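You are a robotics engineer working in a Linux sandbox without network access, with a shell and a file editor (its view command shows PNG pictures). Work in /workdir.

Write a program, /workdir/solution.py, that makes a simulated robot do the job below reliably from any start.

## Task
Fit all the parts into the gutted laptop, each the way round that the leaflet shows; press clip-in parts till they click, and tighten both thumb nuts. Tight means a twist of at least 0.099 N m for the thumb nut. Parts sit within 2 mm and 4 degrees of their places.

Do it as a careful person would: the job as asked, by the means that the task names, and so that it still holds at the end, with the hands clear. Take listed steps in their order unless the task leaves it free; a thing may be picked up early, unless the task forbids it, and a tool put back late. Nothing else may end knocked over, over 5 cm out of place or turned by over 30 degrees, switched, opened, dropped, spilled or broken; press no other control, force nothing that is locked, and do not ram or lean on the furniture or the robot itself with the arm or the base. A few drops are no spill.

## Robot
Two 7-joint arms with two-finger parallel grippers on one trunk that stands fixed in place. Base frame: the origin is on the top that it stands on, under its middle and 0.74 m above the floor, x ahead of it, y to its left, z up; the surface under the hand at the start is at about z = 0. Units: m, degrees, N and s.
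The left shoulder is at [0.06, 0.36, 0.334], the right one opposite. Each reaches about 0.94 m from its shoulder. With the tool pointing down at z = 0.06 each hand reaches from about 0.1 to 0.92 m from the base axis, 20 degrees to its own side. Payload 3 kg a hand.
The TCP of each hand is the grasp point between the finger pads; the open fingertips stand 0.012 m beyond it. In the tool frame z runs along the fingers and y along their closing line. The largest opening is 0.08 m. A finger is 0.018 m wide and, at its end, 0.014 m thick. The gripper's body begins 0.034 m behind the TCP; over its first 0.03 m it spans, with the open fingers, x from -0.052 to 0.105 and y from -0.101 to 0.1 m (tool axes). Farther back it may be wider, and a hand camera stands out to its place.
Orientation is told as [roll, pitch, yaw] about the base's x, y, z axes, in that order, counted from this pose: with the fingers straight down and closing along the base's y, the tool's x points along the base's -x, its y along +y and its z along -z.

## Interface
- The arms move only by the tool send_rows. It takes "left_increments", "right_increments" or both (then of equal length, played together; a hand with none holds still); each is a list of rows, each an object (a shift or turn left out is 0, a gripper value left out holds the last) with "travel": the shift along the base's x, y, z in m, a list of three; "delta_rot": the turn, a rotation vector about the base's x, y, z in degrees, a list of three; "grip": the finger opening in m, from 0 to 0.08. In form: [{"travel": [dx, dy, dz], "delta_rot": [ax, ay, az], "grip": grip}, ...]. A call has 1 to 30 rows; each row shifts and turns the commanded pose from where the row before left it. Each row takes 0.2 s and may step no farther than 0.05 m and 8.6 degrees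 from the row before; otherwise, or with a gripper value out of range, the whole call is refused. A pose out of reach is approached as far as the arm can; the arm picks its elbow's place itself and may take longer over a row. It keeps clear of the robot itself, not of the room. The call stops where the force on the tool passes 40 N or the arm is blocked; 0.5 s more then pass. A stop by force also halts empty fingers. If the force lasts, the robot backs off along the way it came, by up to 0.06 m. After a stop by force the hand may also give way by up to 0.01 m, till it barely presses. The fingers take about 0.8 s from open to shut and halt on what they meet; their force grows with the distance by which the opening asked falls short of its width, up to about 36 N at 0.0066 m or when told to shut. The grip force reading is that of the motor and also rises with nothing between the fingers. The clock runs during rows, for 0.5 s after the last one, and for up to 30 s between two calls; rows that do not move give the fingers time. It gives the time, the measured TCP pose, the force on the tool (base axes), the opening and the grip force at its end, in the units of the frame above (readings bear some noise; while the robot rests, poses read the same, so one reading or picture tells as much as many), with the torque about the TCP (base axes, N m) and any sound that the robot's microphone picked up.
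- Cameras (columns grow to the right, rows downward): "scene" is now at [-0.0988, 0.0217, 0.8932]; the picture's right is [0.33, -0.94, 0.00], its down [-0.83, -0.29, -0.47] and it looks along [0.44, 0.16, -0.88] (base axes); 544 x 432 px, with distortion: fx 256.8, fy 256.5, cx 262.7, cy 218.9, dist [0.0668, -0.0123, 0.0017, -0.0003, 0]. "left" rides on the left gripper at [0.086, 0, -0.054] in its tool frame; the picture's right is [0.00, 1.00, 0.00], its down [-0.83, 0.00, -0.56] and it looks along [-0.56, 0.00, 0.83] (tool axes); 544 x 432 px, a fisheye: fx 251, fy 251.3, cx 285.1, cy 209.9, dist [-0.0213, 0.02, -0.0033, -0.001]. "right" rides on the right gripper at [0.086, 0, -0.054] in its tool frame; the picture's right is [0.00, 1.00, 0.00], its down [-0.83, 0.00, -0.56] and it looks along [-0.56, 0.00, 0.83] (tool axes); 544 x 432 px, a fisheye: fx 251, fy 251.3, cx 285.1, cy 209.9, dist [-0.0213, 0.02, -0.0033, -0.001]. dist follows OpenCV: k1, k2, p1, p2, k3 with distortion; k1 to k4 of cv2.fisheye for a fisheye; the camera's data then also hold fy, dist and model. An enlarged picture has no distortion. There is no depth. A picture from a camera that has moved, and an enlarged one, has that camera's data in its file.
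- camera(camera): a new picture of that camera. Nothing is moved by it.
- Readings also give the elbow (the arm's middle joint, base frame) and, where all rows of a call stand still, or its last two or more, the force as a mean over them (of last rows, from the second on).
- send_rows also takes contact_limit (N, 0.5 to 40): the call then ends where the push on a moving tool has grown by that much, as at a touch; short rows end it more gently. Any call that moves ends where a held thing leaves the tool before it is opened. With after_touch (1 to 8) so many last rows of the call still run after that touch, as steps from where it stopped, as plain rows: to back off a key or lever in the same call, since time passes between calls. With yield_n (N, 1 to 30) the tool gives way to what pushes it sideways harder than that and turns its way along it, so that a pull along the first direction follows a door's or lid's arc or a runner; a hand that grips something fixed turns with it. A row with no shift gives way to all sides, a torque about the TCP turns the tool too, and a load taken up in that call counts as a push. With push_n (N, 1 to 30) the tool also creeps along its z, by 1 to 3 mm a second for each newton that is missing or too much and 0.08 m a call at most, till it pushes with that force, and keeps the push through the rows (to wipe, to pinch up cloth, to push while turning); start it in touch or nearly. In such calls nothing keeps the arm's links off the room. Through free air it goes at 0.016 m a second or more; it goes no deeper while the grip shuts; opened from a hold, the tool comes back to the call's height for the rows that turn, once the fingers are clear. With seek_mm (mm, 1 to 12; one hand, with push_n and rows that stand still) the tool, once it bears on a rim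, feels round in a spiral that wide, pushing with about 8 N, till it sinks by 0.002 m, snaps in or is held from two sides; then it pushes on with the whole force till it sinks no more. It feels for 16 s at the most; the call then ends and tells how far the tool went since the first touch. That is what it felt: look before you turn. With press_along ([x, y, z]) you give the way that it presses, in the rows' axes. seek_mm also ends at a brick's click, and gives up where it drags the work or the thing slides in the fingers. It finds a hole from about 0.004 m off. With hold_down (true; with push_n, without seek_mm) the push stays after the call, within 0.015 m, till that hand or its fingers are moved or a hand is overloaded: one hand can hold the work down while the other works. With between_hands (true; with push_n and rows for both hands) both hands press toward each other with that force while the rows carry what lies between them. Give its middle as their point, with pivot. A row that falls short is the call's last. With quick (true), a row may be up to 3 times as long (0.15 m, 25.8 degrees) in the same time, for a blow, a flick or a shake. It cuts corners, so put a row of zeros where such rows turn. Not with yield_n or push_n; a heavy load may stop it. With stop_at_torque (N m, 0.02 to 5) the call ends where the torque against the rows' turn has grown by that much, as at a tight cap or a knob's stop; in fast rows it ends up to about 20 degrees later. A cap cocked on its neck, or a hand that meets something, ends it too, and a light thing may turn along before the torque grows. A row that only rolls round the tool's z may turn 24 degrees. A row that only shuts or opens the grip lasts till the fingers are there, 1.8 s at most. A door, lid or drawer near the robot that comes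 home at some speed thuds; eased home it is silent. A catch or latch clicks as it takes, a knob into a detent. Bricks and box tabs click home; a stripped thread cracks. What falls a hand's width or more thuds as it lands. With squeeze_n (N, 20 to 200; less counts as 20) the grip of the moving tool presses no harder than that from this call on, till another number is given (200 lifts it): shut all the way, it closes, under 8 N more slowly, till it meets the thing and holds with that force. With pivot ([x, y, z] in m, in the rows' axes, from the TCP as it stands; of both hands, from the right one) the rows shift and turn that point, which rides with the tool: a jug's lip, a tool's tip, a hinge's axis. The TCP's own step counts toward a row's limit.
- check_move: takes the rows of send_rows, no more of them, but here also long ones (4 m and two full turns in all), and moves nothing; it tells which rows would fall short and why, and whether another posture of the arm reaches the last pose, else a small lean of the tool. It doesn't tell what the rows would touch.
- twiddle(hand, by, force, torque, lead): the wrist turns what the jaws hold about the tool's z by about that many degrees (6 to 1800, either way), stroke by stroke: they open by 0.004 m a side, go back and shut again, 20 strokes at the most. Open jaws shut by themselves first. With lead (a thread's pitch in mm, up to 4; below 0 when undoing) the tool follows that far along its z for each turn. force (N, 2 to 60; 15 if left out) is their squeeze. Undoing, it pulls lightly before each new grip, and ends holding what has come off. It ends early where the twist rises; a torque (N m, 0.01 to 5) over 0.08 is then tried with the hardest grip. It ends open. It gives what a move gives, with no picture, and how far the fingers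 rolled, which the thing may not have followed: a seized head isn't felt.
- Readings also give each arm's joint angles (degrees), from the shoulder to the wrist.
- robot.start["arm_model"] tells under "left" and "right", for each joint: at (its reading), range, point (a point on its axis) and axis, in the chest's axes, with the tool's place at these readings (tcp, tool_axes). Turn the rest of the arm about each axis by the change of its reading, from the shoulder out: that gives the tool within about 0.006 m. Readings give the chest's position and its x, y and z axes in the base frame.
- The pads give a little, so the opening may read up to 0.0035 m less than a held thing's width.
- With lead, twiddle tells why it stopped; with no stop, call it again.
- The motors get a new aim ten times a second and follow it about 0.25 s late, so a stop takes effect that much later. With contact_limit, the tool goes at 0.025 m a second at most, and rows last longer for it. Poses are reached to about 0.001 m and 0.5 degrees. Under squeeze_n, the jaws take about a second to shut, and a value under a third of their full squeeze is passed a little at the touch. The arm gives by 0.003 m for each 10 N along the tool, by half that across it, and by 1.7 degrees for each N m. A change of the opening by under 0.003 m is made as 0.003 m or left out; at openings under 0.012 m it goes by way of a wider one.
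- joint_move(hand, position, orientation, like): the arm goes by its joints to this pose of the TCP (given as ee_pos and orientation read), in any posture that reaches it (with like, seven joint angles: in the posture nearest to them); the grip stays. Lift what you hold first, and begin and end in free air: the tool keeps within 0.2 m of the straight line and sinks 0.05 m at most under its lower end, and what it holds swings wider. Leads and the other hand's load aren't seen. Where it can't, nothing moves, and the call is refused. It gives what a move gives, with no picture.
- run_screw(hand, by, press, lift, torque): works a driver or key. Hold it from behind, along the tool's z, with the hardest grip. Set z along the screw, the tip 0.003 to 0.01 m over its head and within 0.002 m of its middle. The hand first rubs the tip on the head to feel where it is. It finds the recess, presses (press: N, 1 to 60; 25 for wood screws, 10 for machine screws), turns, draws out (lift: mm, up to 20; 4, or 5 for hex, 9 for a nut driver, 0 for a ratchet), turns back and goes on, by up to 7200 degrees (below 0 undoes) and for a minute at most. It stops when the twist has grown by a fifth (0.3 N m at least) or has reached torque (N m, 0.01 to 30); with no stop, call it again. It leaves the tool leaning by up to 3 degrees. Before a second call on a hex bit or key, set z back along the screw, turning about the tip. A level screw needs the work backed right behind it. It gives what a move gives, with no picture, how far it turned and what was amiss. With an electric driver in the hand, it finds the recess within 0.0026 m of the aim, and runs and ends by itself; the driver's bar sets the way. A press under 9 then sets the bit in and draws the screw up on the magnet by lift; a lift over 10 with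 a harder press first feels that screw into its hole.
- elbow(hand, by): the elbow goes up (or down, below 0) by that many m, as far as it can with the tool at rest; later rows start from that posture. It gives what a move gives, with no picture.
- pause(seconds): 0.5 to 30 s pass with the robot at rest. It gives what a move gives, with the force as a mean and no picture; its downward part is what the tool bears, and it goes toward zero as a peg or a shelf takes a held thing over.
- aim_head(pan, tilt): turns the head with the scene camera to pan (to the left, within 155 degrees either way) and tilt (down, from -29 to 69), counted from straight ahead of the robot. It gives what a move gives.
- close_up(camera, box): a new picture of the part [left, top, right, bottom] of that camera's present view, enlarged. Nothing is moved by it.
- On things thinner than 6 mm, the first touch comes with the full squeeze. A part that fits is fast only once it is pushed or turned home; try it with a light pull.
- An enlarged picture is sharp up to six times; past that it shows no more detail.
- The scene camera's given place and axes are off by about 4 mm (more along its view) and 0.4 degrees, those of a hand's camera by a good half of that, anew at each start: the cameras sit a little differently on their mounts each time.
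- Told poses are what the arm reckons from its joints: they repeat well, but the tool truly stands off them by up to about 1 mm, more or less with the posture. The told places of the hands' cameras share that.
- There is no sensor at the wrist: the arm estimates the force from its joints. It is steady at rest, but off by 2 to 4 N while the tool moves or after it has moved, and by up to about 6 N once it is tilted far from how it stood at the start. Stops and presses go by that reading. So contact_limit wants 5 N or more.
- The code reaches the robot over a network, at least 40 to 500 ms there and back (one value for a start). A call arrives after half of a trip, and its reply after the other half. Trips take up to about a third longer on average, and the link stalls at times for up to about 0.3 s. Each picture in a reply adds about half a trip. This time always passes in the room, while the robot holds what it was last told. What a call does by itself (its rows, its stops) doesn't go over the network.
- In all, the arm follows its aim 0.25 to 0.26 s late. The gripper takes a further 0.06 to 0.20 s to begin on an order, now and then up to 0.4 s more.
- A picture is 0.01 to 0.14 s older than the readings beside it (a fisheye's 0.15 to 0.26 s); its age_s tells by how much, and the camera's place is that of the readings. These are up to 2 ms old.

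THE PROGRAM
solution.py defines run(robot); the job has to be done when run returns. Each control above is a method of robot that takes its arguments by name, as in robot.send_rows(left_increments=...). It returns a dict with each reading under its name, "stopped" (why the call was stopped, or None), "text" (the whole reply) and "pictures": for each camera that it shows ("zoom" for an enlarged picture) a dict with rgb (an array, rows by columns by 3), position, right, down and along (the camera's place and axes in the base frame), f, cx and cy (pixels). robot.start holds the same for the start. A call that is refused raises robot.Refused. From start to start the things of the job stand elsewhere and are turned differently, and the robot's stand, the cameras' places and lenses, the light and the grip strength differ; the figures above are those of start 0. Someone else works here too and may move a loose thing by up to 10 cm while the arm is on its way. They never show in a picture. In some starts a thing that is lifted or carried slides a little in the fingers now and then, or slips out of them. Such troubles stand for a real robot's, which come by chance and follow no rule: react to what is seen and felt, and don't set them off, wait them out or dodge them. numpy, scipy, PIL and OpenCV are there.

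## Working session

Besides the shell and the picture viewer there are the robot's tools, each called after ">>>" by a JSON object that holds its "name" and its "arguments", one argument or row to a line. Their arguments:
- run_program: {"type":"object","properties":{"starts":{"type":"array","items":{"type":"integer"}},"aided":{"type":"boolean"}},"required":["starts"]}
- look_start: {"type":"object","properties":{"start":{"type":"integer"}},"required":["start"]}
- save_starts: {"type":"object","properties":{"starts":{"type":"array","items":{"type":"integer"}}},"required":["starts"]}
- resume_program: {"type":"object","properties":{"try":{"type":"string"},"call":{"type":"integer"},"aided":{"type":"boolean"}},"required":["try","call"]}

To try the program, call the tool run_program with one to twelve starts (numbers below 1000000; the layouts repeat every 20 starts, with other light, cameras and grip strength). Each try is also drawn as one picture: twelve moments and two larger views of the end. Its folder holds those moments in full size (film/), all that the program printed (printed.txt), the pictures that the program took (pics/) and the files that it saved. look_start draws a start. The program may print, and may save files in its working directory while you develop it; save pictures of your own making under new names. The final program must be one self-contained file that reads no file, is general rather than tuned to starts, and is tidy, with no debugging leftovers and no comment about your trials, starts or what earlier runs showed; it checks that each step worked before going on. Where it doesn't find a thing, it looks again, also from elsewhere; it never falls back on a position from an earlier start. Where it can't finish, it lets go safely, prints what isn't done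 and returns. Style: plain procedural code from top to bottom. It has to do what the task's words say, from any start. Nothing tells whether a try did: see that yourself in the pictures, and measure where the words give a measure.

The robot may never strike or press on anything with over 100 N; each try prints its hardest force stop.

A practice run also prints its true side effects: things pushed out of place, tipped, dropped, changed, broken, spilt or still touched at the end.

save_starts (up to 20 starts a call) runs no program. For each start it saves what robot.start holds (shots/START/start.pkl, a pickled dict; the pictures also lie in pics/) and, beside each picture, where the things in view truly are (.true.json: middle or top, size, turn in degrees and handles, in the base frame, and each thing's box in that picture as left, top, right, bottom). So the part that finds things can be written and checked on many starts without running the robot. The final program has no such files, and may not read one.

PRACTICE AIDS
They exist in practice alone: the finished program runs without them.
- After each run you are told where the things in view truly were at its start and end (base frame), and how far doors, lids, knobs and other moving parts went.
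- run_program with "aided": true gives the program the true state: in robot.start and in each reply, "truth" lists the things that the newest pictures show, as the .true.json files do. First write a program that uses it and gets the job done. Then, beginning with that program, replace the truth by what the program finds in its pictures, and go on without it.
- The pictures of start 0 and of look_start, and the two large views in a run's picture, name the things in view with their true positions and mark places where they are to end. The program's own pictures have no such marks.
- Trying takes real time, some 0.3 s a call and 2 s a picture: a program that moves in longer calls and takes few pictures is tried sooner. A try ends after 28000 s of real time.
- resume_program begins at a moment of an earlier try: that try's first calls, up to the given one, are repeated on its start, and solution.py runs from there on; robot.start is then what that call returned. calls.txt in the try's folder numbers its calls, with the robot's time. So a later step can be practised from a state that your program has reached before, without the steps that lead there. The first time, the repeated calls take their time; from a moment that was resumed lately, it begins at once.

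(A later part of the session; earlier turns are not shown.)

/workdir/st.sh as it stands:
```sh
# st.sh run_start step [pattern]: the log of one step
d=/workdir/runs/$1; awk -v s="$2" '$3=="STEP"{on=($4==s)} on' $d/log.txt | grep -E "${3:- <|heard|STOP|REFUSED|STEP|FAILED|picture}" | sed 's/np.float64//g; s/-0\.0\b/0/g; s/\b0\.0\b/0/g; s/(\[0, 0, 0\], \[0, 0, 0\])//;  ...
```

```bash
cd /workdir; for r in 153 158; do echo == $r; sed -n '/STEP 11 /,/STEP 12 /p' runs/079_start$r/log.txt | sed -n '/<set_in/,$p' | head -24 | cut -c1-420; done
```

```text
== 153
1057  1121 <set_in 16.7s 4.3
1058  1124 send r  ([0.0, 0.0, 0.0], [0, 0, -90]) t 1675.7 (304.9 295.8 43.8) [0.0, 0.0, 90.1] F [-0.5, 0.7, 4.5] gap 0.0145 gf 37.6  
1059  1157 twid r {'by': 720.0, 'lead': 0.8, 'torque': 0.125}  t 1727.1 (304.9 295.4 40.7) [-0.3, 0.3, 89.6] F [0.2, 0.8, -0.1] gap 0.0251 gf 0.0  fingers rolled: 720.0 / strokes: 6
1060  1233 twid r {'by': 720.0, 'lead': 0.8, 'torque': 0.125}  t 1815.7 (307.4 302.4 41.1) [-0.6, 0.2, 86.3] F [-3.1, -0.1, 1.0] gap 0.0794 gf 0.2  fingers rolled: 720.0 / strokes: 7
1061  1266 twid r {'by': 720.0, 'lead': 0.8, 'torque': 0.125}  t 1864.1 (308.8 302.6 39.6) [-0.6, -0.7, 75.6] F [-1.3, 0.2, -0.7] gap 0.0249 gf 0.1 STOP the twist at the wrist rose to the torque asked for fingers rolled: 596.0 / strokes: 6 / stopped: the twist at the wrist rose to the torque asked for
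1062  1275 twid r {'by': 120, 'lead': 0.8, 'torque': 0.15625, 'force': 36}  t 1875.3 (308.5 302.6 39.5) [-0.5, -0.7, 75.0] F [-0.7, -0.1, -0.2] gap 0.0244 gf 0.0 STOP the twist at the wrist rose to the torque asked for fingers rolled: 2.0 / strokes: 2 / stopped: the twist at the wrist rose to the torque asked for
1063  1275 send r  ([0.0, 0.0, 18.0], [0.0, 0.0, -0.0]) t 1876.7 (308.3 302.7 57.8) [-0.5, -0.7, 75.0] F [0.8, 0.9, -0.8] gap 0.0244 gf 0.0  
1063  1275 <screw_down 153.9s True
1064  1276 send r  ([-0.1, -0.1, 12.2], [0.0, 0.0, -0.0]) t 1877.7 (308.2 302.6 69.2) [-0.5, -0.7, 75.0] F [1.1, 0.4, -0.5] gap 0.0244 gf 0.1  
1065  1276 join r  0.0 t 1879.1 (319.2 352.4 99.7) [0.0, 0.0, 74.9] F [0.0, 0.8, -0.9] gap 0.0244 gf 0.1  
1066  1276 send r  ([0.0, 0.0, 0.0], [0, 0, 0]) t 1880.5 (319.7 352.2 100.3) [0.0, 0.0, 74.9] F [1.5, -0.3, -2.0] gap 0.0594 gf 0.0  
1067  1277 picture 183 right [0.302 0.288 0.024] 0.12
1067  1277    fit measure_laptop v 183 (284.05 259.26 0.14 | -0.21 0.08 -89.94) d (0.43 -0.53 -0.01 | -0.00 0.00 0.06) ±(0.19 0.21 0.34 | 0.14 0.13 0.15) share 0.12
1067  1278    fit measure_laptop v 183 (288.71 263.47 0.06 | -0.18 0.08 -89.71) d (-3.79 4.13 -0.08 | 0.03 -0.00 0.29) ±(0.18 0.10 0.23 | 0.12 0.11 0.08) share 0.39
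1067  1278    fit measure_laptop v 183 (288.73 263.42 -0.05 | -0.14 0.06 -89.71) d (0.05 0.02 -0.11 | 0.04 -0.02 0.00) ±(0.17 0.09 0.22 | 0.11 0.11 0.07) share 0.39
1068  1278 picture 184 right [0.309 0.299 0.031] 0.021315
1068  1278    fit inspect v 184 (308.38 301.33 23.56 | -0.13 -0.18 -89.59) d (-1.82 -0.21 0.12 | 0.01 -0.24 0.12) ±(0.29 0.25 0.60 | 1.43 1.44 1.86) share 0.20
1068  1278    fit inspect v 184 (308.03 301.74 27.43 | 0.13 0.95 -90.02) d (-2.24 -0.57 0.99 | 0.27 0.89 -0.31) ±(0.27 0.21 0.51 | 1.32 1.22 1.68) share 0.66
1068  1278    fit inspect v 184 (307.85 300.93 29.92 | 0.24 -0.35 -89.75) d (-1.44 -0.76 0.48 | 0.38 -0.41 -0.04) ±(0.26 0.20 0.47 | 1.26 1.15 1.62) share 0.80
1068  1278 <inspect 3.3s (-1.44 -0.76 6.48 | 0.38 -0.41 -0.04)
1068  1278 <best_plan 0.0s (0.4, 'right', -90, '(-0.00 -0.00 16.90 | 180.00 0.00 -90.00)', True, 28)
1069  1279 join r  1.0 t 1884.0 (307.6 301.3 69.4) [0.0, -0.1, 0.0] F [0.6, 0.7, -0.3] gap 0.0594 gf 0.0  
1070  1280 send r  ([0.0, 0.0, 0.0], [0, 0, 0]) t 1885.5 (307.6 301.3 69.5) [0.0, -0.1, 0.5] F [0.5, 1.8, 0.2] gap 0.0244 gf 0.1  
1071  1280 send r  ([0.2, -0.3, -2.5], [-0.0, 0.0, -0.0]) t 1886.9 (308.0 300.2 68.3) [0.0, -0.1, 0.5] F [0.6, 1.5, 0.2] gap 0.0244 gf 0.0  
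== 158
1028  1141 <set_in 15.5s 4.8
1029  1144 send r  ([0.0, 0.0, 0.0], [0, 0, -90]) t 1676.7 (306.2 295.2 43.6) [0.2, 0.0, 89.6] F [-1.5, 0.4, 4.3] gap 0.0147 gf 39.9  
1030  1172 twid r {'by': 720.0, 'lead': 0.8, 'torque': 0.125}  t 1725.7 (305.7 294.9 42.3) [0.1, -0.2, 89.0] F [-0.8, -0.4, 0.2] gap 0.0251 gf 0.0  fingers rolled: 720.0 / strokes: 6
1031  1205 twid r {'by': 720.0, 'lead': 0.8, 'torque': 0.125}  t 1775.3 (305.7 294.8 39.8) [0.4, 0.0, 88.8] F [0.0, 0.5, -0.7] gap 0.0249 gf 0.1  fingers rolled: 720.0 / strokes: 6
1032  1276 twid r {'by': 720.0, 'lead': 0.8, 'torque': 0.125}  t 1864.3 (307.8 301.6 40.0) [0.2, -0.3, 121.6] F [-0.1, 0.6, 0.5] gap 0.0796 gf 0.0 STOP the twist at the wrist rose to the torque asked for fingers rolled: 681.0 / strokes: 7 / stopped: the twist at the wrist rose to the torque asked for
1033  1286 twid r {'by': 120, 'lead': 0.8, 'torque': 0.15625, 'force': 36}  t 1877.2 (307.8 301.7 39.8) [0.2, -0.3, 117.1] F [0.7, 0.5, 0.4] gap 0.0246 gf 0.1 STOP the twist at the wrist rose to the torque asked for fingers rolled: 2.0 / strokes: 2 / stopped: the twist at the wrist rose to the torque asked for
1034  1286 send r  ([0.0, 0.0, 18.0], [0.0, -0.0, 0.0]) t 1878.8 (307.8 301.6 58.5) [0.2, -0.3, 117.1] F [-0.4, -0.2, 0.4] gap 0.0246 gf 0.1  
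1034  1286 <screw_down 144.8s True
1035  1287 send r  ([0.1, -0.0, 11.5], [0.0, -0.0, 0.0]) t 1879.8 (307.8 301.7 69.5) [0.2, -0.3, 117.1] F [0.0, 0.1, -0.1] gap 0.0246 gf 0.0  
1036  1287 join r  1.0 t 1881.0 (279.7 325.5 84.4) [0.1, 0.0, 118.8] F [-0.5, 0.1, -0.2] gap 0.0246 gf 0.1  
1037  1288 join r  1.0 t 1882.3 (278.5 347.0 99.7) [0.0, 0.0, 117.1] F [-0.9, 0.2, 0.2] gap 0.0246 gf 0.0  
1038  1288 send r  ([0.0, 0.0, 0.0], [0, 0, 0]) t 1883.7 (278.6 347.0 99.8) [0.0, -0.1, 117.1] F [-0.9, 0.1, 0.1] gap 0.0596 gf 0.1  
1039  1289 picture 178 right [0.309 0.287 0.023] 0.12
1039  1289    fit measure_laptop v 178 (288.08 259.12 -0.99 | 0.08 0.05 -90.16) d (-0.21 2.46 -0.15 | 0.09 -0.05 -0.03) ±(0.19 0.09 0.20 | 0.10 0.11 0.07) share 0.41
1039  1289    fit measure_laptop v 178 (288.11 265.27 -0.85 | 0.09 0.11 -90.13) d (-6.36 2.47 -0.02 | 0.10 0.02 -0.01) ±(0.11 0.08 0.16 | 0.09 0.09 0.06) share 0.72
1039  1289    fit measure_laptop v 178 (288.10 265.27 -0.90 | 0.15 0.13 -90.14) d (-0.00 -0.01 -0.05 | 0.06 0.01 -0.00) ±(0.11 0.08 0.16 | 0.09 0.09 0.06) share 0.72
1040  1290 picture 179 right [0.308 0.301 0.03 ] 0.021315
1040  1290    fit inspect v 179 (307.84 301.77 22.48 | 0.26 -0.19 -90.29) d (-0.60 -0.29 -0.24 | 0.11 -0.31 -0.15) ±(0.27 0.22 0.54 | 1.37 1.25 1.77) share 0.55
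1040  1290    fit inspect v 179 (307.88 300.76 26.51 | -0.07 1.10 -90.44) d (0.40 -0.23 0.79 | -0.22 0.97 -0.31) ±(0.25 0.21 0.50 | 1.36 1.31 1.68) share 0.61
1040  1290    fit inspect v 179 (308.36 299.99 29.50 | -0.31 0.92 -90.25) d (1.17 0.26 0.78 | -0.46 0.79 -0.12) ±(0.25 0.21 0.45 | 1.32 1.23 1.59) share 0.74
1040  1290 <inspect 3.8s (1.17 0.26 6.78 | -0.46 0.79 -0.12)
1040  1290 <best_plan 0.0s (0.4, 'right', -90, '(-0.00 -0.00 16.90 | 180.00 0.00 -90.00)', True, 28)
1041  1291 join r  2.0 t 1886.1 (526.3 215.0 99.8) [-0.1, -0.1, 95.4] F [-0.3, 1.1, 0.1] gap 0.0596 gf 0.1  
1042  1291 join r  1.0 t 1888.1 (388.3 268.0 85.8) [0.0, -0.2, 50.7] F [-0.6, -0.5, 0.3] gap 0.0596 gf 0.1  
```

```bash
cd /workdir && W=230 sh st.sh 079_start154 0 ' <(locate|roll_over|set_in|press|screw|clear_place|inspect|pick|push|slide)|heard|STOP|STEP|SAY|fit (measure|inspect|<listcomp>)' | head -60; grep -E '<(inspect|press|set_in)|STEP|STOP' runs/079_start154/log.txt | cut -c1-200 | head -90
```

```text
127 STEP 0 main board
130 <locate ('main board', '(234.64 753.97 9.35 | -7.64 -1.24 75.24)')
155 <pick (0.10 -0.38 0.18 | -0.35 -0.32 -0.09)
161 fit measure_laptop v 36 (324.76 324.17 0.02 | -0.06 -0.01 -89.26) d (0.31 -0.44 0.22 | -0.06 -0.01 0.04) ±(0.35 0.30 0.28 | 0.15 0.13 0.17) share 0.99
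166 fit measure_laptop v 38 (324.85 324.30 -0.07 | -0.02 0.04 -89.31) d (-0.13 0.09 -0.09 | 0.04 0.05 -0.05) ±(0.20 0.17 0.15 | 0.09 0.09 0.08) share 0.92
172 fit measure_laptop v 40 (324.99 324.22 0.15 | 0.03 0.04 -89.33) d (0.09 0.14 0.23 | 0.05 0.00 -0.02) ±(0.20 0.18 0.20 | 0.09 0.09 0.08) share 0.88
181 <set_in 0.1
187 fit measure_laptop v 41 (325.27 324.65 0.20 | 0.04 0.09 -89.37) d (-0.43 0.28 0.04 | 0.01 0.05 -0.03) ±(0.16 0.15 0.20 | 0.10 0.10 0.06) share 0.97
188 fit inspect v 42 (359.80 292.94 13.46 | -0.15 0.14 -89.47) d (0.07 0.19 0.29 | -0.18 0.05 -0.10) ±(0.10 0.07 0.16 | 0.29 0.16 0.06) share 0.90
188 <inspect (0.07 0.19 0.29 | -0.18 0.05 -0.10)
213 <push 36.0
214 <press True
 127   323 STEP 0 main board
 181   366 <set_in 23.5s 0.1
 188   371 <inspect 3.7s (0.07 0.19 0.29 | -0.18 0.05 -0.10)
 214   393 <press 21.8s True
 214   393 STEP 1 processor
 266   434 <set_in 22.1s 1.1
 273   438 <inspect 3.3s (-0.16 0.19 0.97 | 0.03 0.06 -0.04)
 293   455 <press 16.7s True
 293   455 STEP 2 solid state stick
 341   492 <set_in 21.0s 1.3
 352   499 <inspect 5.6s (-0.27 -0.29 1.27 | 0.46 0.11 0.05)
 374   514 <press 15.0s True
 374   514 STEP 3 wifi card
 428   549 <set_in 17.1s 1.3
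 435   553 <inspect 2.5s (-0.14 -0.01 1.30 | -0.03 0.07 -0.01)
 447   559 <press 6.6s True
 447   559 STEP 4 ram module
 495   596 <set_in 19.5s 1.3
 502   603 <inspect 4.4s (-0.02 0.12 1.07 | -0.22 -0.46 -0.06)
 519   616 <press 13.7s True
 519   616 STEP 5 ram module
 565   659 <set_in 20.3s 1.2
 572   663 <inspect 3.0s (0.21 0.01 1.14 | -0.16 -0.49 -0.18)
 590   676 <press 13.0s True
 590   676 STEP 6 coin cell
 634   704 <set_in 13.9s 2.4
 641   708 <inspect 3.0s (0.67 0.05 3.21 | 0.45 1.67 0.28)
 658   720 <press 11.7s True
 658   720 STEP 7 cooling fan
 712   758 <set_in 19.5s -0.0
 719   761 <inspect 2.7s (-0.17 0.33 0.20 | 0.13 -0.02 0.13)
 734   772 <press 10.7s True
 734   772 STEP 8 port board
 787   809 <set_in 22.4s -0.0
 794   813 <inspect 3.7s (-0.39 0.20 -0.53 | -0.18 -0.39 -0.08)
 809   825 <press 11.6s True
 809   825 STEP 9 heat sink
 852   857 <set_in 16.3s 0.0
 859   860 <inspect 2.7s (-0.10 -0.11 0.18 | -0.34 0.14 -0.31)
 859   860 STEP 10 thumb nut
 960   933 <set_in 16.7s 4.7
 964  1018 twid l {'by': 720.0, 'lead': 0.8, 'torque': 0.125}  t 1435.5 (402.1 361.5 42.4) [1.9, 1.6, -133.6] F [1.0, 0.0, -0.1] gap 0.0249 gf 0.0 STOP the twist at the wrist rose to the torque asked 
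 965  1024 twid l {'by': 120, 'lead': 0.8, 'torque': 0.15625, 'force': 36}  t 1447.0 (401.8 361.5 42.2) [1.9, 1.4, -138.2] F [1.6, 0.8, 0.0] gap 0.0246 gf 0.1 STOP the twist at the wrist rose to the t
 971  1028 <inspect 2.9s (0.14 0.18 -0.17 | 0.06 0.15 -0.41)
 971  1028 STEP 11 thumb nut
1020  1061 <set_in 16.3s 4.9
1024  1143 twid r {'by': 720.0, 'lead': 0.8, 'torque': 0.125}  t 1660.4 (344.2 360.1 39.6) [0.9, 0.2, 38.9] F [-0.5, 1.3, 1.3] gap 0.0249 gf 0.0 STOP the twist at the wrist rose to the torque asked fo
1025  1149 twid r {'by': 120, 'lead': 0.8, 'torque': 0.15625, 'force': 36}  t 1672.0 (344.0 360.3 39.5) [0.9, 0.3, 32.3] F [0.1, 0.2, 1.9] gap 0.0246 gf 0.2 STOP the twist at the wrist rose to the tor
1031  1153 <inspect 2.7s (-0.23 0.40 -0.18 | -0.27 -0.01 -0.29)
1031  1153 STEP 12 hinge cover
1090  1191 <set_in 23.2s 2.5
1097  1196 <inspect 2.5s (-0.30 0.29 1.08 | -0.88 0.21 -0.58)
1114  1208 <press 11.7s True
1114  1208 STEP 13 hinge cover
1172  1247 <set_in 21.1s 3.2
1179  1251 <inspect 3.1s (0.56 0.48 2.04 | -0.19 -0.07 -0.13)
1197  1264 <press 13.0s True
1197  1264 STEP 14 charging jack
1311  1367 <set_in 45.6s 0.2
1319  1372 <inspect 3.4s (0.59 0.45 0.16 | -0.27 0.09 -0.51)
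1337  1387 <press 14.7s True
1337  1387 STEP 15 hard disk
1399  1435 <set_in 29.5s 0.4
1407  1440 <inspect 4.1s (0.16 -0.19 0.69 | -0.51 0.94 0.14)
1426  1457 <press 16.3s True
1426  1457 STEP 16 battery
1445  1476 send l  ([44.2, 0.6, 0.0], [-0.0, -0.0, -0.0]) t 2228.4 (432.3 345.6 25.6) [0.1, 0.2, 0.9] F [1.0, -0.9, -0.5] gap 0.0 gf 0.1 STOP stopped in row 9 (left hand): the force on the tool passed
1499  1530 <set_in 18.2s 4.4
1512  1540 <inspect 7.9s False
1536  1560 <inspect 11.4s False
1593  1607 <set_in 18.6s 4.3
1600  1613 <inspect 3.5s (0.07 -0.41 2.50 | -0.54 -0.51 0.07)
1617  1627 <press 14.6s True
1617  1627 STEP 17 speaker
1675  1677 <set_in 27.3s 0.9
1682  1683 <inspect 4.3s (-0.49 -0.27 0.11 | 0.09 -0.02 0.10)
1698  1697 <press 14.2s True
1698  1697 STEP 18 speaker
1751  1738 <set_in 21.2s 0.7
1758  1743 <inspect 2.7s (-0.19 0.30 0.31 | 0.04 0.11 -0.11)
1776  1757 <press 14.7s True
```

```bash
cd /workdir && for r in 153 158; do echo == $r; sed -n '/STEP 11 /,/STEP 12 /p' runs/079_start$r/log.txt | sed -n '/<inspect/,$p' | grep -v '^ *[0-9]* *[0-9]* send r  (\[-*0.[0-9], -*0.[0-9], -2.5\]' | head -30 | cut -c1-520; done; ls runs/079_start153 | head -30; 
```

```text
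== 153
1068  1278 <inspect 3.3s (-1.44 -0.76 6.48 | 0.38 -0.41 -0.04)
1068  1278 <best_plan 0.0s (0.4, 'right', -90, '(-0.00 -0.00 16.90 | 180.00 0.00 -90.00)', True, 28)
1069  1279 join r  1.0 t 1884.0 (307.6 301.3 69.4) [0.0, -0.1, 0.0] F [0.6, 0.7, -0.3] gap 0.0594 gf 0.0  
1070  1280 send r  ([0.0, 0.0, 0.0], [0, 0, 0]) t 1885.5 (307.6 301.3 69.5) [0.0, -0.1, 0.5] F [0.5, 1.8, 0.2] gap 0.0244 gf 0.1  
1080  1284 send r  ([0.2, 0.0, -2.0], [-0.0, 0.0, -0.0]) t 1899.7 (307.7 300.7 46.2) [0.0, -0.1, 0.5] F [-0.3, 0.7, 0.4] gap 0.0244 gf 0.0  
1081  1285 send r  ([0.0, 0.0, 0.0], [0, 0, -90]) t 1901.9 (308.6 301.2 46.7) [0.0, 0.2, -73.3] F [0.1, 0.2, -0.6] gap 0.0244 gf 0.1  right hand out of reach, approached as far as the arm can: row 8 (row 8: the arm would meet the robot's body; short by 0.0 m and 7.0 degrees)
1082  1285 twid r {'by': 720.0, 'lead': 0.8, 'torque': 0.125}  t 1904.6 (308.3 300.9 46.1) [0.1, 0.1, -73.2] F [-0.2, 0.4, 0.0] gap 0.0 gf 28.4 STOP the jaws are shut, and hold nothing fingers rolled: 0.0 / strokes: 0 / stopped: the jaws are shut, and hold nothing
1083  1286 twid r {'by': 120, 'lead': 0.8, 'torque': 0.15625, 'force': 36}  t 1906.8 (308.3 300.9 46.1) [0.1, 0.1, -73.2] F [-0.2, 0.4, -0.3] gap 0.0 gf 28.4 STOP the jaws are shut, and hold nothing fingers rolled: 0.0 / strokes: 0 / stopped: the jaws are shut, and hold nothing
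1084  1286 send r  ([0.0, 0.0, 18.0], [0.0, -0.0, -0.0]) t 1908.0 (308.4 300.9 55.3) [0.1, 0.1, -73.2] F [-0.8, -1.0, -0.8] gap 0.0 gf 28.8  right hand out of reach, approached as far as the arm can: row 3 (row 3: the arm would meet the other arm; short by 0.005 m and 0.0 degrees)
1085  1287 send r  ([-0.1, 0.0, 8.8], [0.0, -0.0, -0.0]) t 1908.8 (308.5 300.9 55.3) [0.1, 0.1, -73.2] F [-0.8, -1.1, -0.8] gap 0.0 gf 28.7  right hand out of reach, approached as far as the arm can: row 1 (row 1: the arm would meet the other arm; short by 0.004 m and 0.0 degrees)
1086  1287 send r  ([-0.2, 0.0, 8.8], [0.0, -0.0, -0.0]) t 1909.7 (308.5 300.9 55.3) [0.1, 0.1, -73.2] F [-0.8, -0.9, -1.1] gap 0.0 gf 28.8  right hand out of reach, approached as far as the arm can: row 1 (row 1: the arm would meet the other arm; short by 0.004 m and 0.0 degrees)
1086  1287 <screw_down TROUBLE the right hand fell short of its aim
1086  1287 <tighten_again TROUBLE the right hand fell short of its aim
1086  1287 <fit_part TROUBLE the right hand fell short of its aim
1086  1287 SAY Trouble: the right hand fell short of its aim.
1087  1287 send r  ([-0.0, -0.0, 14.7], [0.0, -0.0, -0.0]) t 1910.5 (308.5 300.9 55.3) [0.1, 0.1, -73.2] F [-0.9, -0.9, -1.0] gap 0.0 gf 28.4  right hand out of reach, approached as far as the arm can: row 1 (row 1: the arm would meet the other arm; short by 0.015 m and 0.0 degrees)
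1088  1287 send r  ([-0.0, -0.0, 14.7], [0.0, -0.0, -0.0]) t 1911.3 (308.5 300.9 55.3) [0.1, 0.1, -73.2] F [-0.8, -1.2, -1.0] gap 0.0 gf 28.8  right hand out of reach, approached as far as the arm can: row 1 (row 1: the arm would meet the other arm; short by 0.015 m and 0.0 degrees)
1089  1288 send r  ([-0.0, -0.0, 14.7], [0.0, -0.0, -0.0]) t 1912.2 (308.5 300.9 55.3) [0.1, 0.1, -73.2] F [-0.8, -0.9, -0.8] gap 0.0 gf 28.7  right hand out of reach, approached as far as the arm can: row 1 (row 1: the arm would meet the other arm; short by 0.015 m and 0.0 degrees)
1089  1288 SAY Trouble: the right hand fell short of its aim.
1090  1288 send r  ([-0.0, -0.0, 14.7], [0.0, -0.0, -0.0]) t 1913.0 (308.5 300.9 55.3) [0.1, 0.1, -73.2] F [-0.8, -1.0, -0.9] gap 0.0 gf 29.0  right hand out of reach, approached as far as the arm can: row 1 (row 1: the arm would meet the other arm; short by 0.015 m and 0.0 degrees)
1091  1288 send r  ([-0.0, -0.0, 14.7], [0.0, -0.0, -0.0]) t 1913.8 (308.5 300.9 55.3) [0.1, 0.1, -73.2] F [-0.8, -1.2, -0.8] gap 0.0 gf 28.9  right hand out of reach, approached as far as the arm can: row 1 (row 1: the arm would meet the other arm; short by 0.015 m and 0.0 degrees)
1092  1288 send r  ([-0.0, -0.0, 14.7], [0.0, -0.0, -0.0]) t 1914.7 (308.5 300.9 55.3) [0.1, 0.1, -73.2] F [-0.9, -0.9, -0.9] gap 0.0 gf 28.7  right hand out of reach, approached as far as the arm can: row 1 (row 1: the arm would meet the other arm; short by 0.015 m and 0.0 degrees)
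1092  1288 SAY Trouble: the right hand fell short of its aim.
1093  1289 send r  ([-0.0, -0.0, 14.7], [0.0, -0.0, -0.0]) t 1915.5 (308.5 300.9 55.3) [0.1, 0.1, -73.2] F [-0.9, -1.0, -1.0] gap 0.0 gf 28.6  right hand out of reach, approached as far as the arm can: row 1 (row 1: the arm would meet the other arm; short by 0.015 m and 0.0 degrees)
1094  1289 send r  ([-0.0, -0.0, 14.7], [0.0, -0.0, -0.0]) t 1916.3 (308.5 300.9 55.3) [0.1, 0.1, -73.2] F [-0.9, -0.9, -1.0] gap 0.0 gf 28.4  right hand out of reach, approached as far as the arm can: row 1 (row 1: the arm would meet the other arm; short by 0.015 m and 0.0 degrees)
1095  1289 send r  ([-0.0, -0.0, 14.7], [0.0, -0.0, -0.0]) t 1917.2 (308.5 300.9 55.3) [0.1, 0.1, -73.2] F [-0.8, -1.0, -0.9] gap 0.0 gf 28.5  right hand out of reach, approached as far as the arm can: row 1 (row 1: the arm would meet the other arm; short by 0.015 m and 0.0 degrees)
1095  1289 SAY Trouble: the right hand fell short of its aim.
1096  1289 send r  ([-0.0, -0.0, 14.7], [0.0, -0.0, -0.0]) t 1918.0 (308.5 300.9 55.3) [0.1, 0.1, -73.2] F [-0.9, -0.9, -1.1] gap 0.0 gf 28.9  right hand out of reach, approached as far as the arm can: row 1 (row 1: the arm would meet the other arm; short by 0.015 m and 0.0 degrees)
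1097  1290 send r  ([-0.0, -0.0, 14.7], [0.0, -0.0, -0.0]) t 1918.9 (308.5 300.9 55.3) [0.1, 0.1, -73.2] F [-0.9, -0.9, -1.0] gap 0.0 gf 28.6  right hand out of reach, approached as far as the arm can: row 1 (row 1: the arm would meet the other arm; short by 0.015 m and 0.0 degrees)
1098  1290 send r  ([-0.0, -0.0, 14.7], [0.0, -0.0, -0.0]) t 1919.7 (308.5 300.9 55.3) [0.1, 0.1, -73.2] F [-0.8, -1.0, -0.9] gap 0.0 gf 28.4  right hand out of reach, approached as far as the arm can: row 1 (row 1: the arm would meet the other arm; short by 0.015 m and 0.0 degrees)
== 158
1040  1290 <inspect 3.8s (1.17 0.26 6.78 | -0.46 0.79 -0.12)
1040  1290 <best_plan 0.0s (0.4, 'right', -90, '(-0.00 -0.00 16.90 | 180.00 0.00 -90.00)', True, 28)
1041  1291 join r  2.0 t 1886.1 (526.3 215.0 99.8) [-0.1, -0.1, 95.4] F [-0.3, 1.1, 0.1] gap 0.0596 gf 0.1  
1042  1291 join r  1.0 t 1888.1 (388.3 268.0 85.8) [0.0, -0.2, 50.7] F [-0.6, -0.5, 0.3] gap 0.0596 gf 0.1  
1043  1292 join r  0.0 t 1890.0 (307.8 299.9 69.9) [0.2, -0.1, -0.3] F [-0.9, -0.1, -0.2] gap 0.0596 gf 0.0  
1044  1292 send r  ([0.0, 0.0, 0.0], [0, 0, 0]) t 1891.4 (308.0 299.8 69.9) [0.2, -0.1, -0.2] F [-0.7, 0.0, -0.3] gap 0.0246 gf 0.1  
1054  1296 send r  ([0.0, 0.0, -1.9], [0.0, 0.0, 0.0]) t 1905.6 (308.2 300.1 46.9) [0.2, -0.1, -0.2] F [-0.5, -0.3, 0.8] gap 0.0246 gf 0.1  
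1055  1297 send r  ([0.0, 0.0, -0.5], [0.0, 0.0, 0.0]) t 1906.6 (308.0 300.2 45.8) [0.2, -0.1, -0.2] F [-1.1, 0.0, 0.6] gap 0.0246 gf 0.1  
1056  1297 send r  ([0.0, 0.0, 0.0], [0, 0, -90]) t 1909.0 (308.4 300.4 46.4) [0.1, 0.0, -72.6] F [0.9, 0.3, -0.5] gap 0.0246 gf 0.0  right hand out of reach, approached as far as the arm can: row 8 (row 8: the arm would meet the robot's body; short by 0.0 m and 8.0 degrees)
1057  1298 twid r {'by': 720.0, 'lead': 0.8, 'torque': 0.125}  t 1912.0 (308.0 300.4 45.9) [0.0, -0.1, -72.6] F [0.7, 0.0, -0.4] gap 0.0 gf 14.4 STOP the jaws are shut, and hold nothing fingers rolled: 0.0 / strokes: 0 / stopped: the jaws are shut, and hold nothing
1058  1299 twid r {'by': 120, 'lead': 0.8, 'torque': 0.15625, 'force': 36}  t 1914.1 (308.0 300.4 45.9) [0.0, -0.1, -72.6] F [0.8, 0.0, -0.5] gap 0.0 gf 14.3 STOP the jaws are shut, and hold nothing fingers rolled: 0.0 / strokes: 0 / stopped: the jaws are shut, and hold nothing
1059  1299 send r  ([0.0, 0.0, 18.0], [0.0, -0.0, -0.0]) t 1915.2 (308.1 300.2 54.6) [0.1, -0.1, -72.6] F [0.2, -0.4, -0.8] gap 0.0 gf 14.2  right hand out of reach, approached as far as the arm can: row 2 (row 2: the arm would meet the other arm; short by 0.004 m and 0.0 degrees)
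1060  1299 send r  ([-0.1, 0.2, 9.3], [-0.0, 0.1, -0.0]) t 1916.0 (308.1 300.2 54.4) [0.1, -0.1, -72.6] F [0.2, -0.3, -0.8] gap 0.0 gf 14.4  right hand out of reach, approached as far as the arm can: row 1 (row 1: the arm would meet the other arm; short by 0.005 m and 0.0 degrees)
1061  1300 send r  ([-0.1, 0.2, 9.5], [-0.0, 0.1, -0.0]) t 1916.8 (308.1 300.2 54.4) [0.1, -0.1, -72.6] F [0.1, -0.4, -1.0] gap 0.0 gf 14.2  right hand out of reach, approached as far as the arm can: row 1 (row 1: the arm would meet the other arm; short by 0.005 m and 0.0 degrees)
1061  1300 <screw_down TROUBLE the right hand fell short of its aim
1061  1300 <tighten_again TROUBLE the right hand fell short of its aim
1061  1300 <fit_part TROUBLE the right hand fell short of its aim
1061  1300 SAY Trouble: the right hand fell short of its aim.
1062  1300 send r  ([-0.0, 0.0, 15.6], [-0.0, -0.0, 0.0]) t 1917.7 (308.1 300.2 54.4) [0.1, -0.1, -72.6] F [0.2, -0.3, -0.9] gap 0.0 gf 14.6  right hand out of reach, approached as far as the arm can: row 1 (row 1: the arm would meet the other arm; short by 0.008 m and 0.0 degrees)
1063  1300 send r  ([-0.0, 0.0, 15.6], [-0.0, -0.0, 0.0]) t 1918.5 (308.1 300.2 54.4) [0.1, -0.1, -72.6] F [0.1, -0.4, -1.0] gap 0.0 gf 14.0  right hand out of reach, approached as far as the arm can: row 1 (row 1: the arm would meet the other arm; short by 0.008 m and 0.0 degrees)
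1064  1300 send r  ([-0.0, 0.0, 15.6], [-0.0, -0.0, 0.0]) t 1919.3 (308.1 300.2 54.4) [0.1, -0.1, -72.6] F [0.1, -0.3, -1.0] gap 0.0 gf 14.6  right hand out of reach, approached as far as the arm can: row 1 (row 1: the arm would meet the other arm; short by 0.008 m and 0.0 degrees)
1064  1300 SAY Trouble: the right hand fell short of its aim.
1065  1301 send r  ([-0.0, 0.0, 15.6], [-0.0, -0.0, 0.0]) t 1920.1 (308.1 300.2 54.4) [0.1, -0.1, -72.6] F [0.0, -0.3, -0.8] gap 0.0 gf 14.5  right hand out of reach, approached as far as the arm can: row 1 (row 1: the arm would meet the other arm; short by 0.008 m and 0.0 degrees)
1066  1301 send r  ([-0.0, 0.0, 15.6], [-0.0, -0.0, 0.0]) t 1921.0 (308.1 300.2 54.4) [0.1, -0.1, -72.6] F [0.1, -0.4, -0.9] gap 0.0 gf 14.1  right hand out of reach, approached as far as the arm can: row 1 (row 1: the arm would meet the other arm; short by 0.008 m and 0.0 degrees)
1067  1301 send r  ([-0.0, 0.0, 15.6], [-0.0, -0.0, 0.0]) t 1921.8 (308.1 300.2 54.4) [0.1, -0.1, -72.6] F [0.2, -0.3, -0.9] gap 0.0 gf 14.0  right hand out of reach, approached as far as the arm can: row 1 (row 1: the arm would meet the other arm; short by 0.008 m and 0.0 degrees)
1067  1301 SAY Trouble: the right hand fell short of its aim.
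1068  1301 send r  ([-0.0, 0.0, 15.6], [-0.0, -0.0, 0.0]) t 1922.6 (308.1 300.2 54.4) [0.1, -0.1, -72.6] F [0.0, -0.3, -1.0] gap 0.0 gf 14.6  right hand out of reach, approached as far as the arm can: row 1 (row 1: the arm would meet the other arm; short by 0.008 m and 0.0 degrees)
1069  1302 send r  ([-0.0, 0.0, 15.6], [-0.0, -0.0, 0.0]) t 1923.5 (308.1 300.2 54.4) [0.1, -0.1, -72.6] F [0.0, -0.3, -1.0] gap 0.0 gf 14.7  right hand out of reach, approached as far as the arm can: row 1 (row 1: the arm would meet the other arm; short by 0.008 m and 0.0 degrees)
1070  1302 send r  ([-0.0, 0.0, 15.6], [-0.0, -0.0, 0.0]) t 1924.3 (308.1 300.2 54.4) [0.0, -0.1, -72.6] F [0.1, -0.4, -1.0] gap 0.0 gf 14.5  right hand out of reach, approached as far as the arm can: row 1 (row 1: the arm would meet the other arm; short by 0.008 m and 0.0 degrees)
1070  1302 SAY Trouble: the right hand fell short of its aim.
calls.txt
ck_done0.pkl
ck_done1.pkl
ck_done10.pkl
ck_done11.pkl
ck_done12.pkl
ck_done13.pkl
ck_done14.pkl
ck_done15.pkl
ck_done16.pkl
ck_done17.pkl
ck_done18.pkl
ck_done2.pkl
ck_done3.pkl
ck_done4.pkl
ck_done5.pkl
ck_done6.pkl
ck_done7.pkl
ck_done8.pkl
ck_done9.pkl
ck_picked0.pkl
ck_picked1.pkl
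ck_picked10.pkl
ck_picked11.pkl
ck_picked2.pkl
ck_picked3.pkl
ck_picked4.pkl
ck_picked5.pkl
ck_picked6.pkl
ck_picked7.pkl
```

```bash
cd /workdir && sed -n 1,112p src/30_arms.py; cat dev/t_tw.py
```

```text
# ---------------------------------------------------------------- the arms and the room about them

now = {}        # the latest readings
arms = {}       # for each hand: its joints, its camera, what it holds
sounds = []     # what was heard in each move
room = {"knocks": 0}    # also the table's edges, the leaflet's pose, the pictures of the whole table
dice = np.random.default_rng(1)

CRUISE = 0.07           # the tool's height over all that lies on the table
OVER_ALL = 0.36         # the tool's height over the leaflet, too
KEPT_CLEAR = 0.02       # the robot keeps so far from itself
REST = np.array([0, -45, 0, 110, 0, 115, -45.0])    # the arm drawn up over its own foot
TUCKED = (-65, 0, 145, 0, 100)                      # its middle joints when it has to get round the head's pole
PLAIN, FLIPPED = (0, 20, -20), (140, 152, 120)      # how far the wrist swings round the tool; flipped, it gets nearer
SLACK = np.array([0.15 * MM] * 3 + [0.35 * DEGREE] * 2 + [0.25 * DEGREE])       # less than this, the joints stick
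HAND_BALLS = np.array([
    *((0, y, -0.061, 0.032) for y in (-0.072, -0.036, 0, 0.036, 0.072)), (0.093, 0, -0.066, 0.019),
    (0.06, 0, -0.08, 0.024), *((-0.031, y, -0.052, 0.023) for y in (-0.012, 0.012)),
    (0, -0.03, 0, 0.01), (0, 0.03, 0, 0.01),
    (0, 0, -0.12, 0.051), (0.03, 0, -0.125, 0.046), (0, 0, -0.18, 0.05), (0, 0, -0.25, 0.055)])


def learn_arms(start):
    """Note each arm's joints, in the base frame, and its camera."""
    chest = frame(start["chest position"], np.array(start["chest axes"]).T)
    for hand in HANDS:
        model = start["arm_model"][hand]
        axes = np.array(model["axis"]) @ chest[:3, :3].T
        tool = frame(model["tcp"], Rotation.from_matrix(np.array(model["tool_axes"]).T).as_matrix())
        arms[hand] = {"at": np.array(model["at"]), "range": np.array(model["range"]), "tool": chest @ tool,
                      "points": carry(chest, model["point"]), "axes": axes / norm(axes, axis=1)[:, None],
                      "lens": start["pictures"][hand], "mount": np.eye(4), "level": 0.0,
                      "true": False, "load": None, "parked": False, "trail": [], "ceiling": CRUISE}
        arms[hand]["resting"] = balls(hand, REST)


def other(hand):
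    return HANDS[hand == "left"]


def tool_pose(hand):
    return frame(now[hand + "_ee_pos"], turn(*now[hand + "_orientation"]) @ turn(y=180))


def posture(hand):
    return np.array(now[hand + "_joint angles"])


def bearing_of(hand, point):
    x, y = point[:2] - arms[hand]["points"][0, :2]
    return np.degrees(np.arctan2(y, x))


def chain(hand, joints):
    """A point on each joint, each joint's axis, and the tool's pose."""
    arm = arms[hand]
    turns = Rotation.from_rotvec(arm["axes"] * (joints - arm["at"])[:, None], degrees=True).as_matrix()
    axes, shift, points, ways = np.eye(3), np.zeros(3), np.empty((7, 3)), np.empty((7, 3))
    for k, point in enumerate(arm["points"]):
        points[k], ways[k] = axes @ point + shift, axes @ arm["axes"][k]
        axes = axes @ turns[k]
        shift = points[k] - axes @ point
    return points, ways, frame(shift, axes) @ arm["tool"]


def solve(hand, pose, joints):
    """The joint angles near the given ones that reach the pose, with the last joint left as it is."""
    joints, (low, high) = np.array(joints, float), arms[hand]["range"].T
    for _ in range(20):
        points, ways, tool = chain(hand, joints)
        miss = np.r_[pose[:3, 3] - tool[:3, 3], 0.3 * difference(pose @ inv(tool))[3:]]
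        if norm(miss) < 0.3 * MM:
            return joints if (joints > low + 2).all() and (joints < high - 2).all() and joints[3] > 45 else None
        slope = np.c_[np.cross(ways, tool[:3, 3] - points), 0.3 * ways].T[:, :6]
        change = np.degrees(np.linalg.solve(slope.T @ slope + (1e-5 + 0.02 * miss @ miss) * np.eye(6), slope.T @ miss))
        joints[:6] += change * min(1, 25 / np.abs(change).max())
    return None


def balls(hand, joints):
    """Balls (x, y, z, radius) that cover the arm: the foot and shoulder first, the hand and its load last."""
    (_, shoulder, upper, elbow, wrist, _, _), ways, tool = chain(hand, joints)
    links = [*((shoulder * (1, 1, s), 0.0855) for s in (0.12, 0.23, 0.35)), (shoulder * (1, 1, 0.65), 0.075),
             *((shoulder + s * ways[1], 0.075) for s in (-0.055, 0.055)), ((shoulder + upper) / 2, 0.07),
             *((elbow + s * ways[3], 0.075) for s in (-0.045, 0.045)), (wrist - 0.3 * ways[4] * mirror(hand), 0.07),
             *((wrist - s * ways[4] * mirror(hand), 0.085) for s in (0.1, 0.2)),
             *((wrist + s * ways[5], 0.062) for s in (-0.06, 0.06))]
    own = HAND_BALLS if arms[hand]["load"] is None else np.vstack([HAND_BALLS, arms[hand]["load"]["balls"]])
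    return np.vstack([[(*centre, size) for centre, size in links], np.c_[carry(tool, own[:, :3]), own[:, 3]]])


def mirror(hand):
    return np.sign(arms[hand]["axes"][0, 2])


def outside(*gaps):
    """The distance from a body, given the distances from its faces."""
    return norm(np.maximum(gaps, 0), axis=0) + np.minimum(np.max(gaps, axis=0), 0)


def room_gap(points):
    """How far each point is from the walls, the bench, the head on its leaning pole, the arms' heels, the leaflet."""
    (x, y, z), foot = points.T, arms["left"]["points"][0]
    gaps = [room["back"] - x, room["left"] - y, y - room["right"], outside(x - room["front"] + 0.14, z - 0.25),
            np.hypot(x + 0.2 * z - 0.005, y) - 0.035, outside(np.hypot(x + 0.15, y) - 0.14, 0.8 - z),
            outside(np.hypot(x, y) - 0.058, z - 0.042),
            outside(np.abs(x - foot[0] + 0.075) - 0.08, np.abs(np.abs(y) - foot[1]) - 0.09, z - 0.06),
            outside(np.abs(x + 0.026) - 0.098, np.abs(y) - 0.029, np.abs(z - 0.096) - 0.013)]
    if "leaflet" in room:
        along, behind, _ = carry(inv(room["leaflet"]), points).T
        before = 0.485 * z - 0.875 * behind - 0.006
        gaps.append(outside(np.abs(along) - LEAFLET / 2 - 2 * MM, np.maximum(before, z - 0.28)))
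import glob,re,numpy as np,os,sys
n=0;lim=0
for f in sorted(glob.glob('/workdir/runs/0[67]*/log.txt')):
    L=open(f).read().split('\n'); seq=[]
    for i,l in enumerate(L):
        w=l.split()
        if len(w)>3 and w[2]=='twid':
            if not seq: first=next((x for x in L[i-1::-1] if re.search(r' t [\d.]+ \(',x)),l)
            p=np.array(re.search(r't [\d.]+ \((.*?)\)',l)[1].split(),float); seq.append((p,float(re.search(r'gap (\S+)',l)[1]),float(re.search(r' t (\S+)',l)[1]),w[0]))
        elif seq:
            n+=1; p0=np.array(re.search(r't [\d.]+ \((.*?)\)',first)[1].split(),float); t0=float(re.search(r' t (\S+)',first)[1])
            drift=max(np.hypot(*(p-p0)[:2]) for p,*_ in seq); at='its end' in first; lim+=at
            if drift>1.8 or max(s[1] for s in seq)>0.03 or at: print(f.split('/')[-2],seq[0][3],'limit' if at else '','drift %.1f'%drift,'gaps',[s[1] for s in seq],'dt',np.diff([t0]+[s[2] for s in seq]).round().tolist())
            seq=[]
print(n,lim)
```

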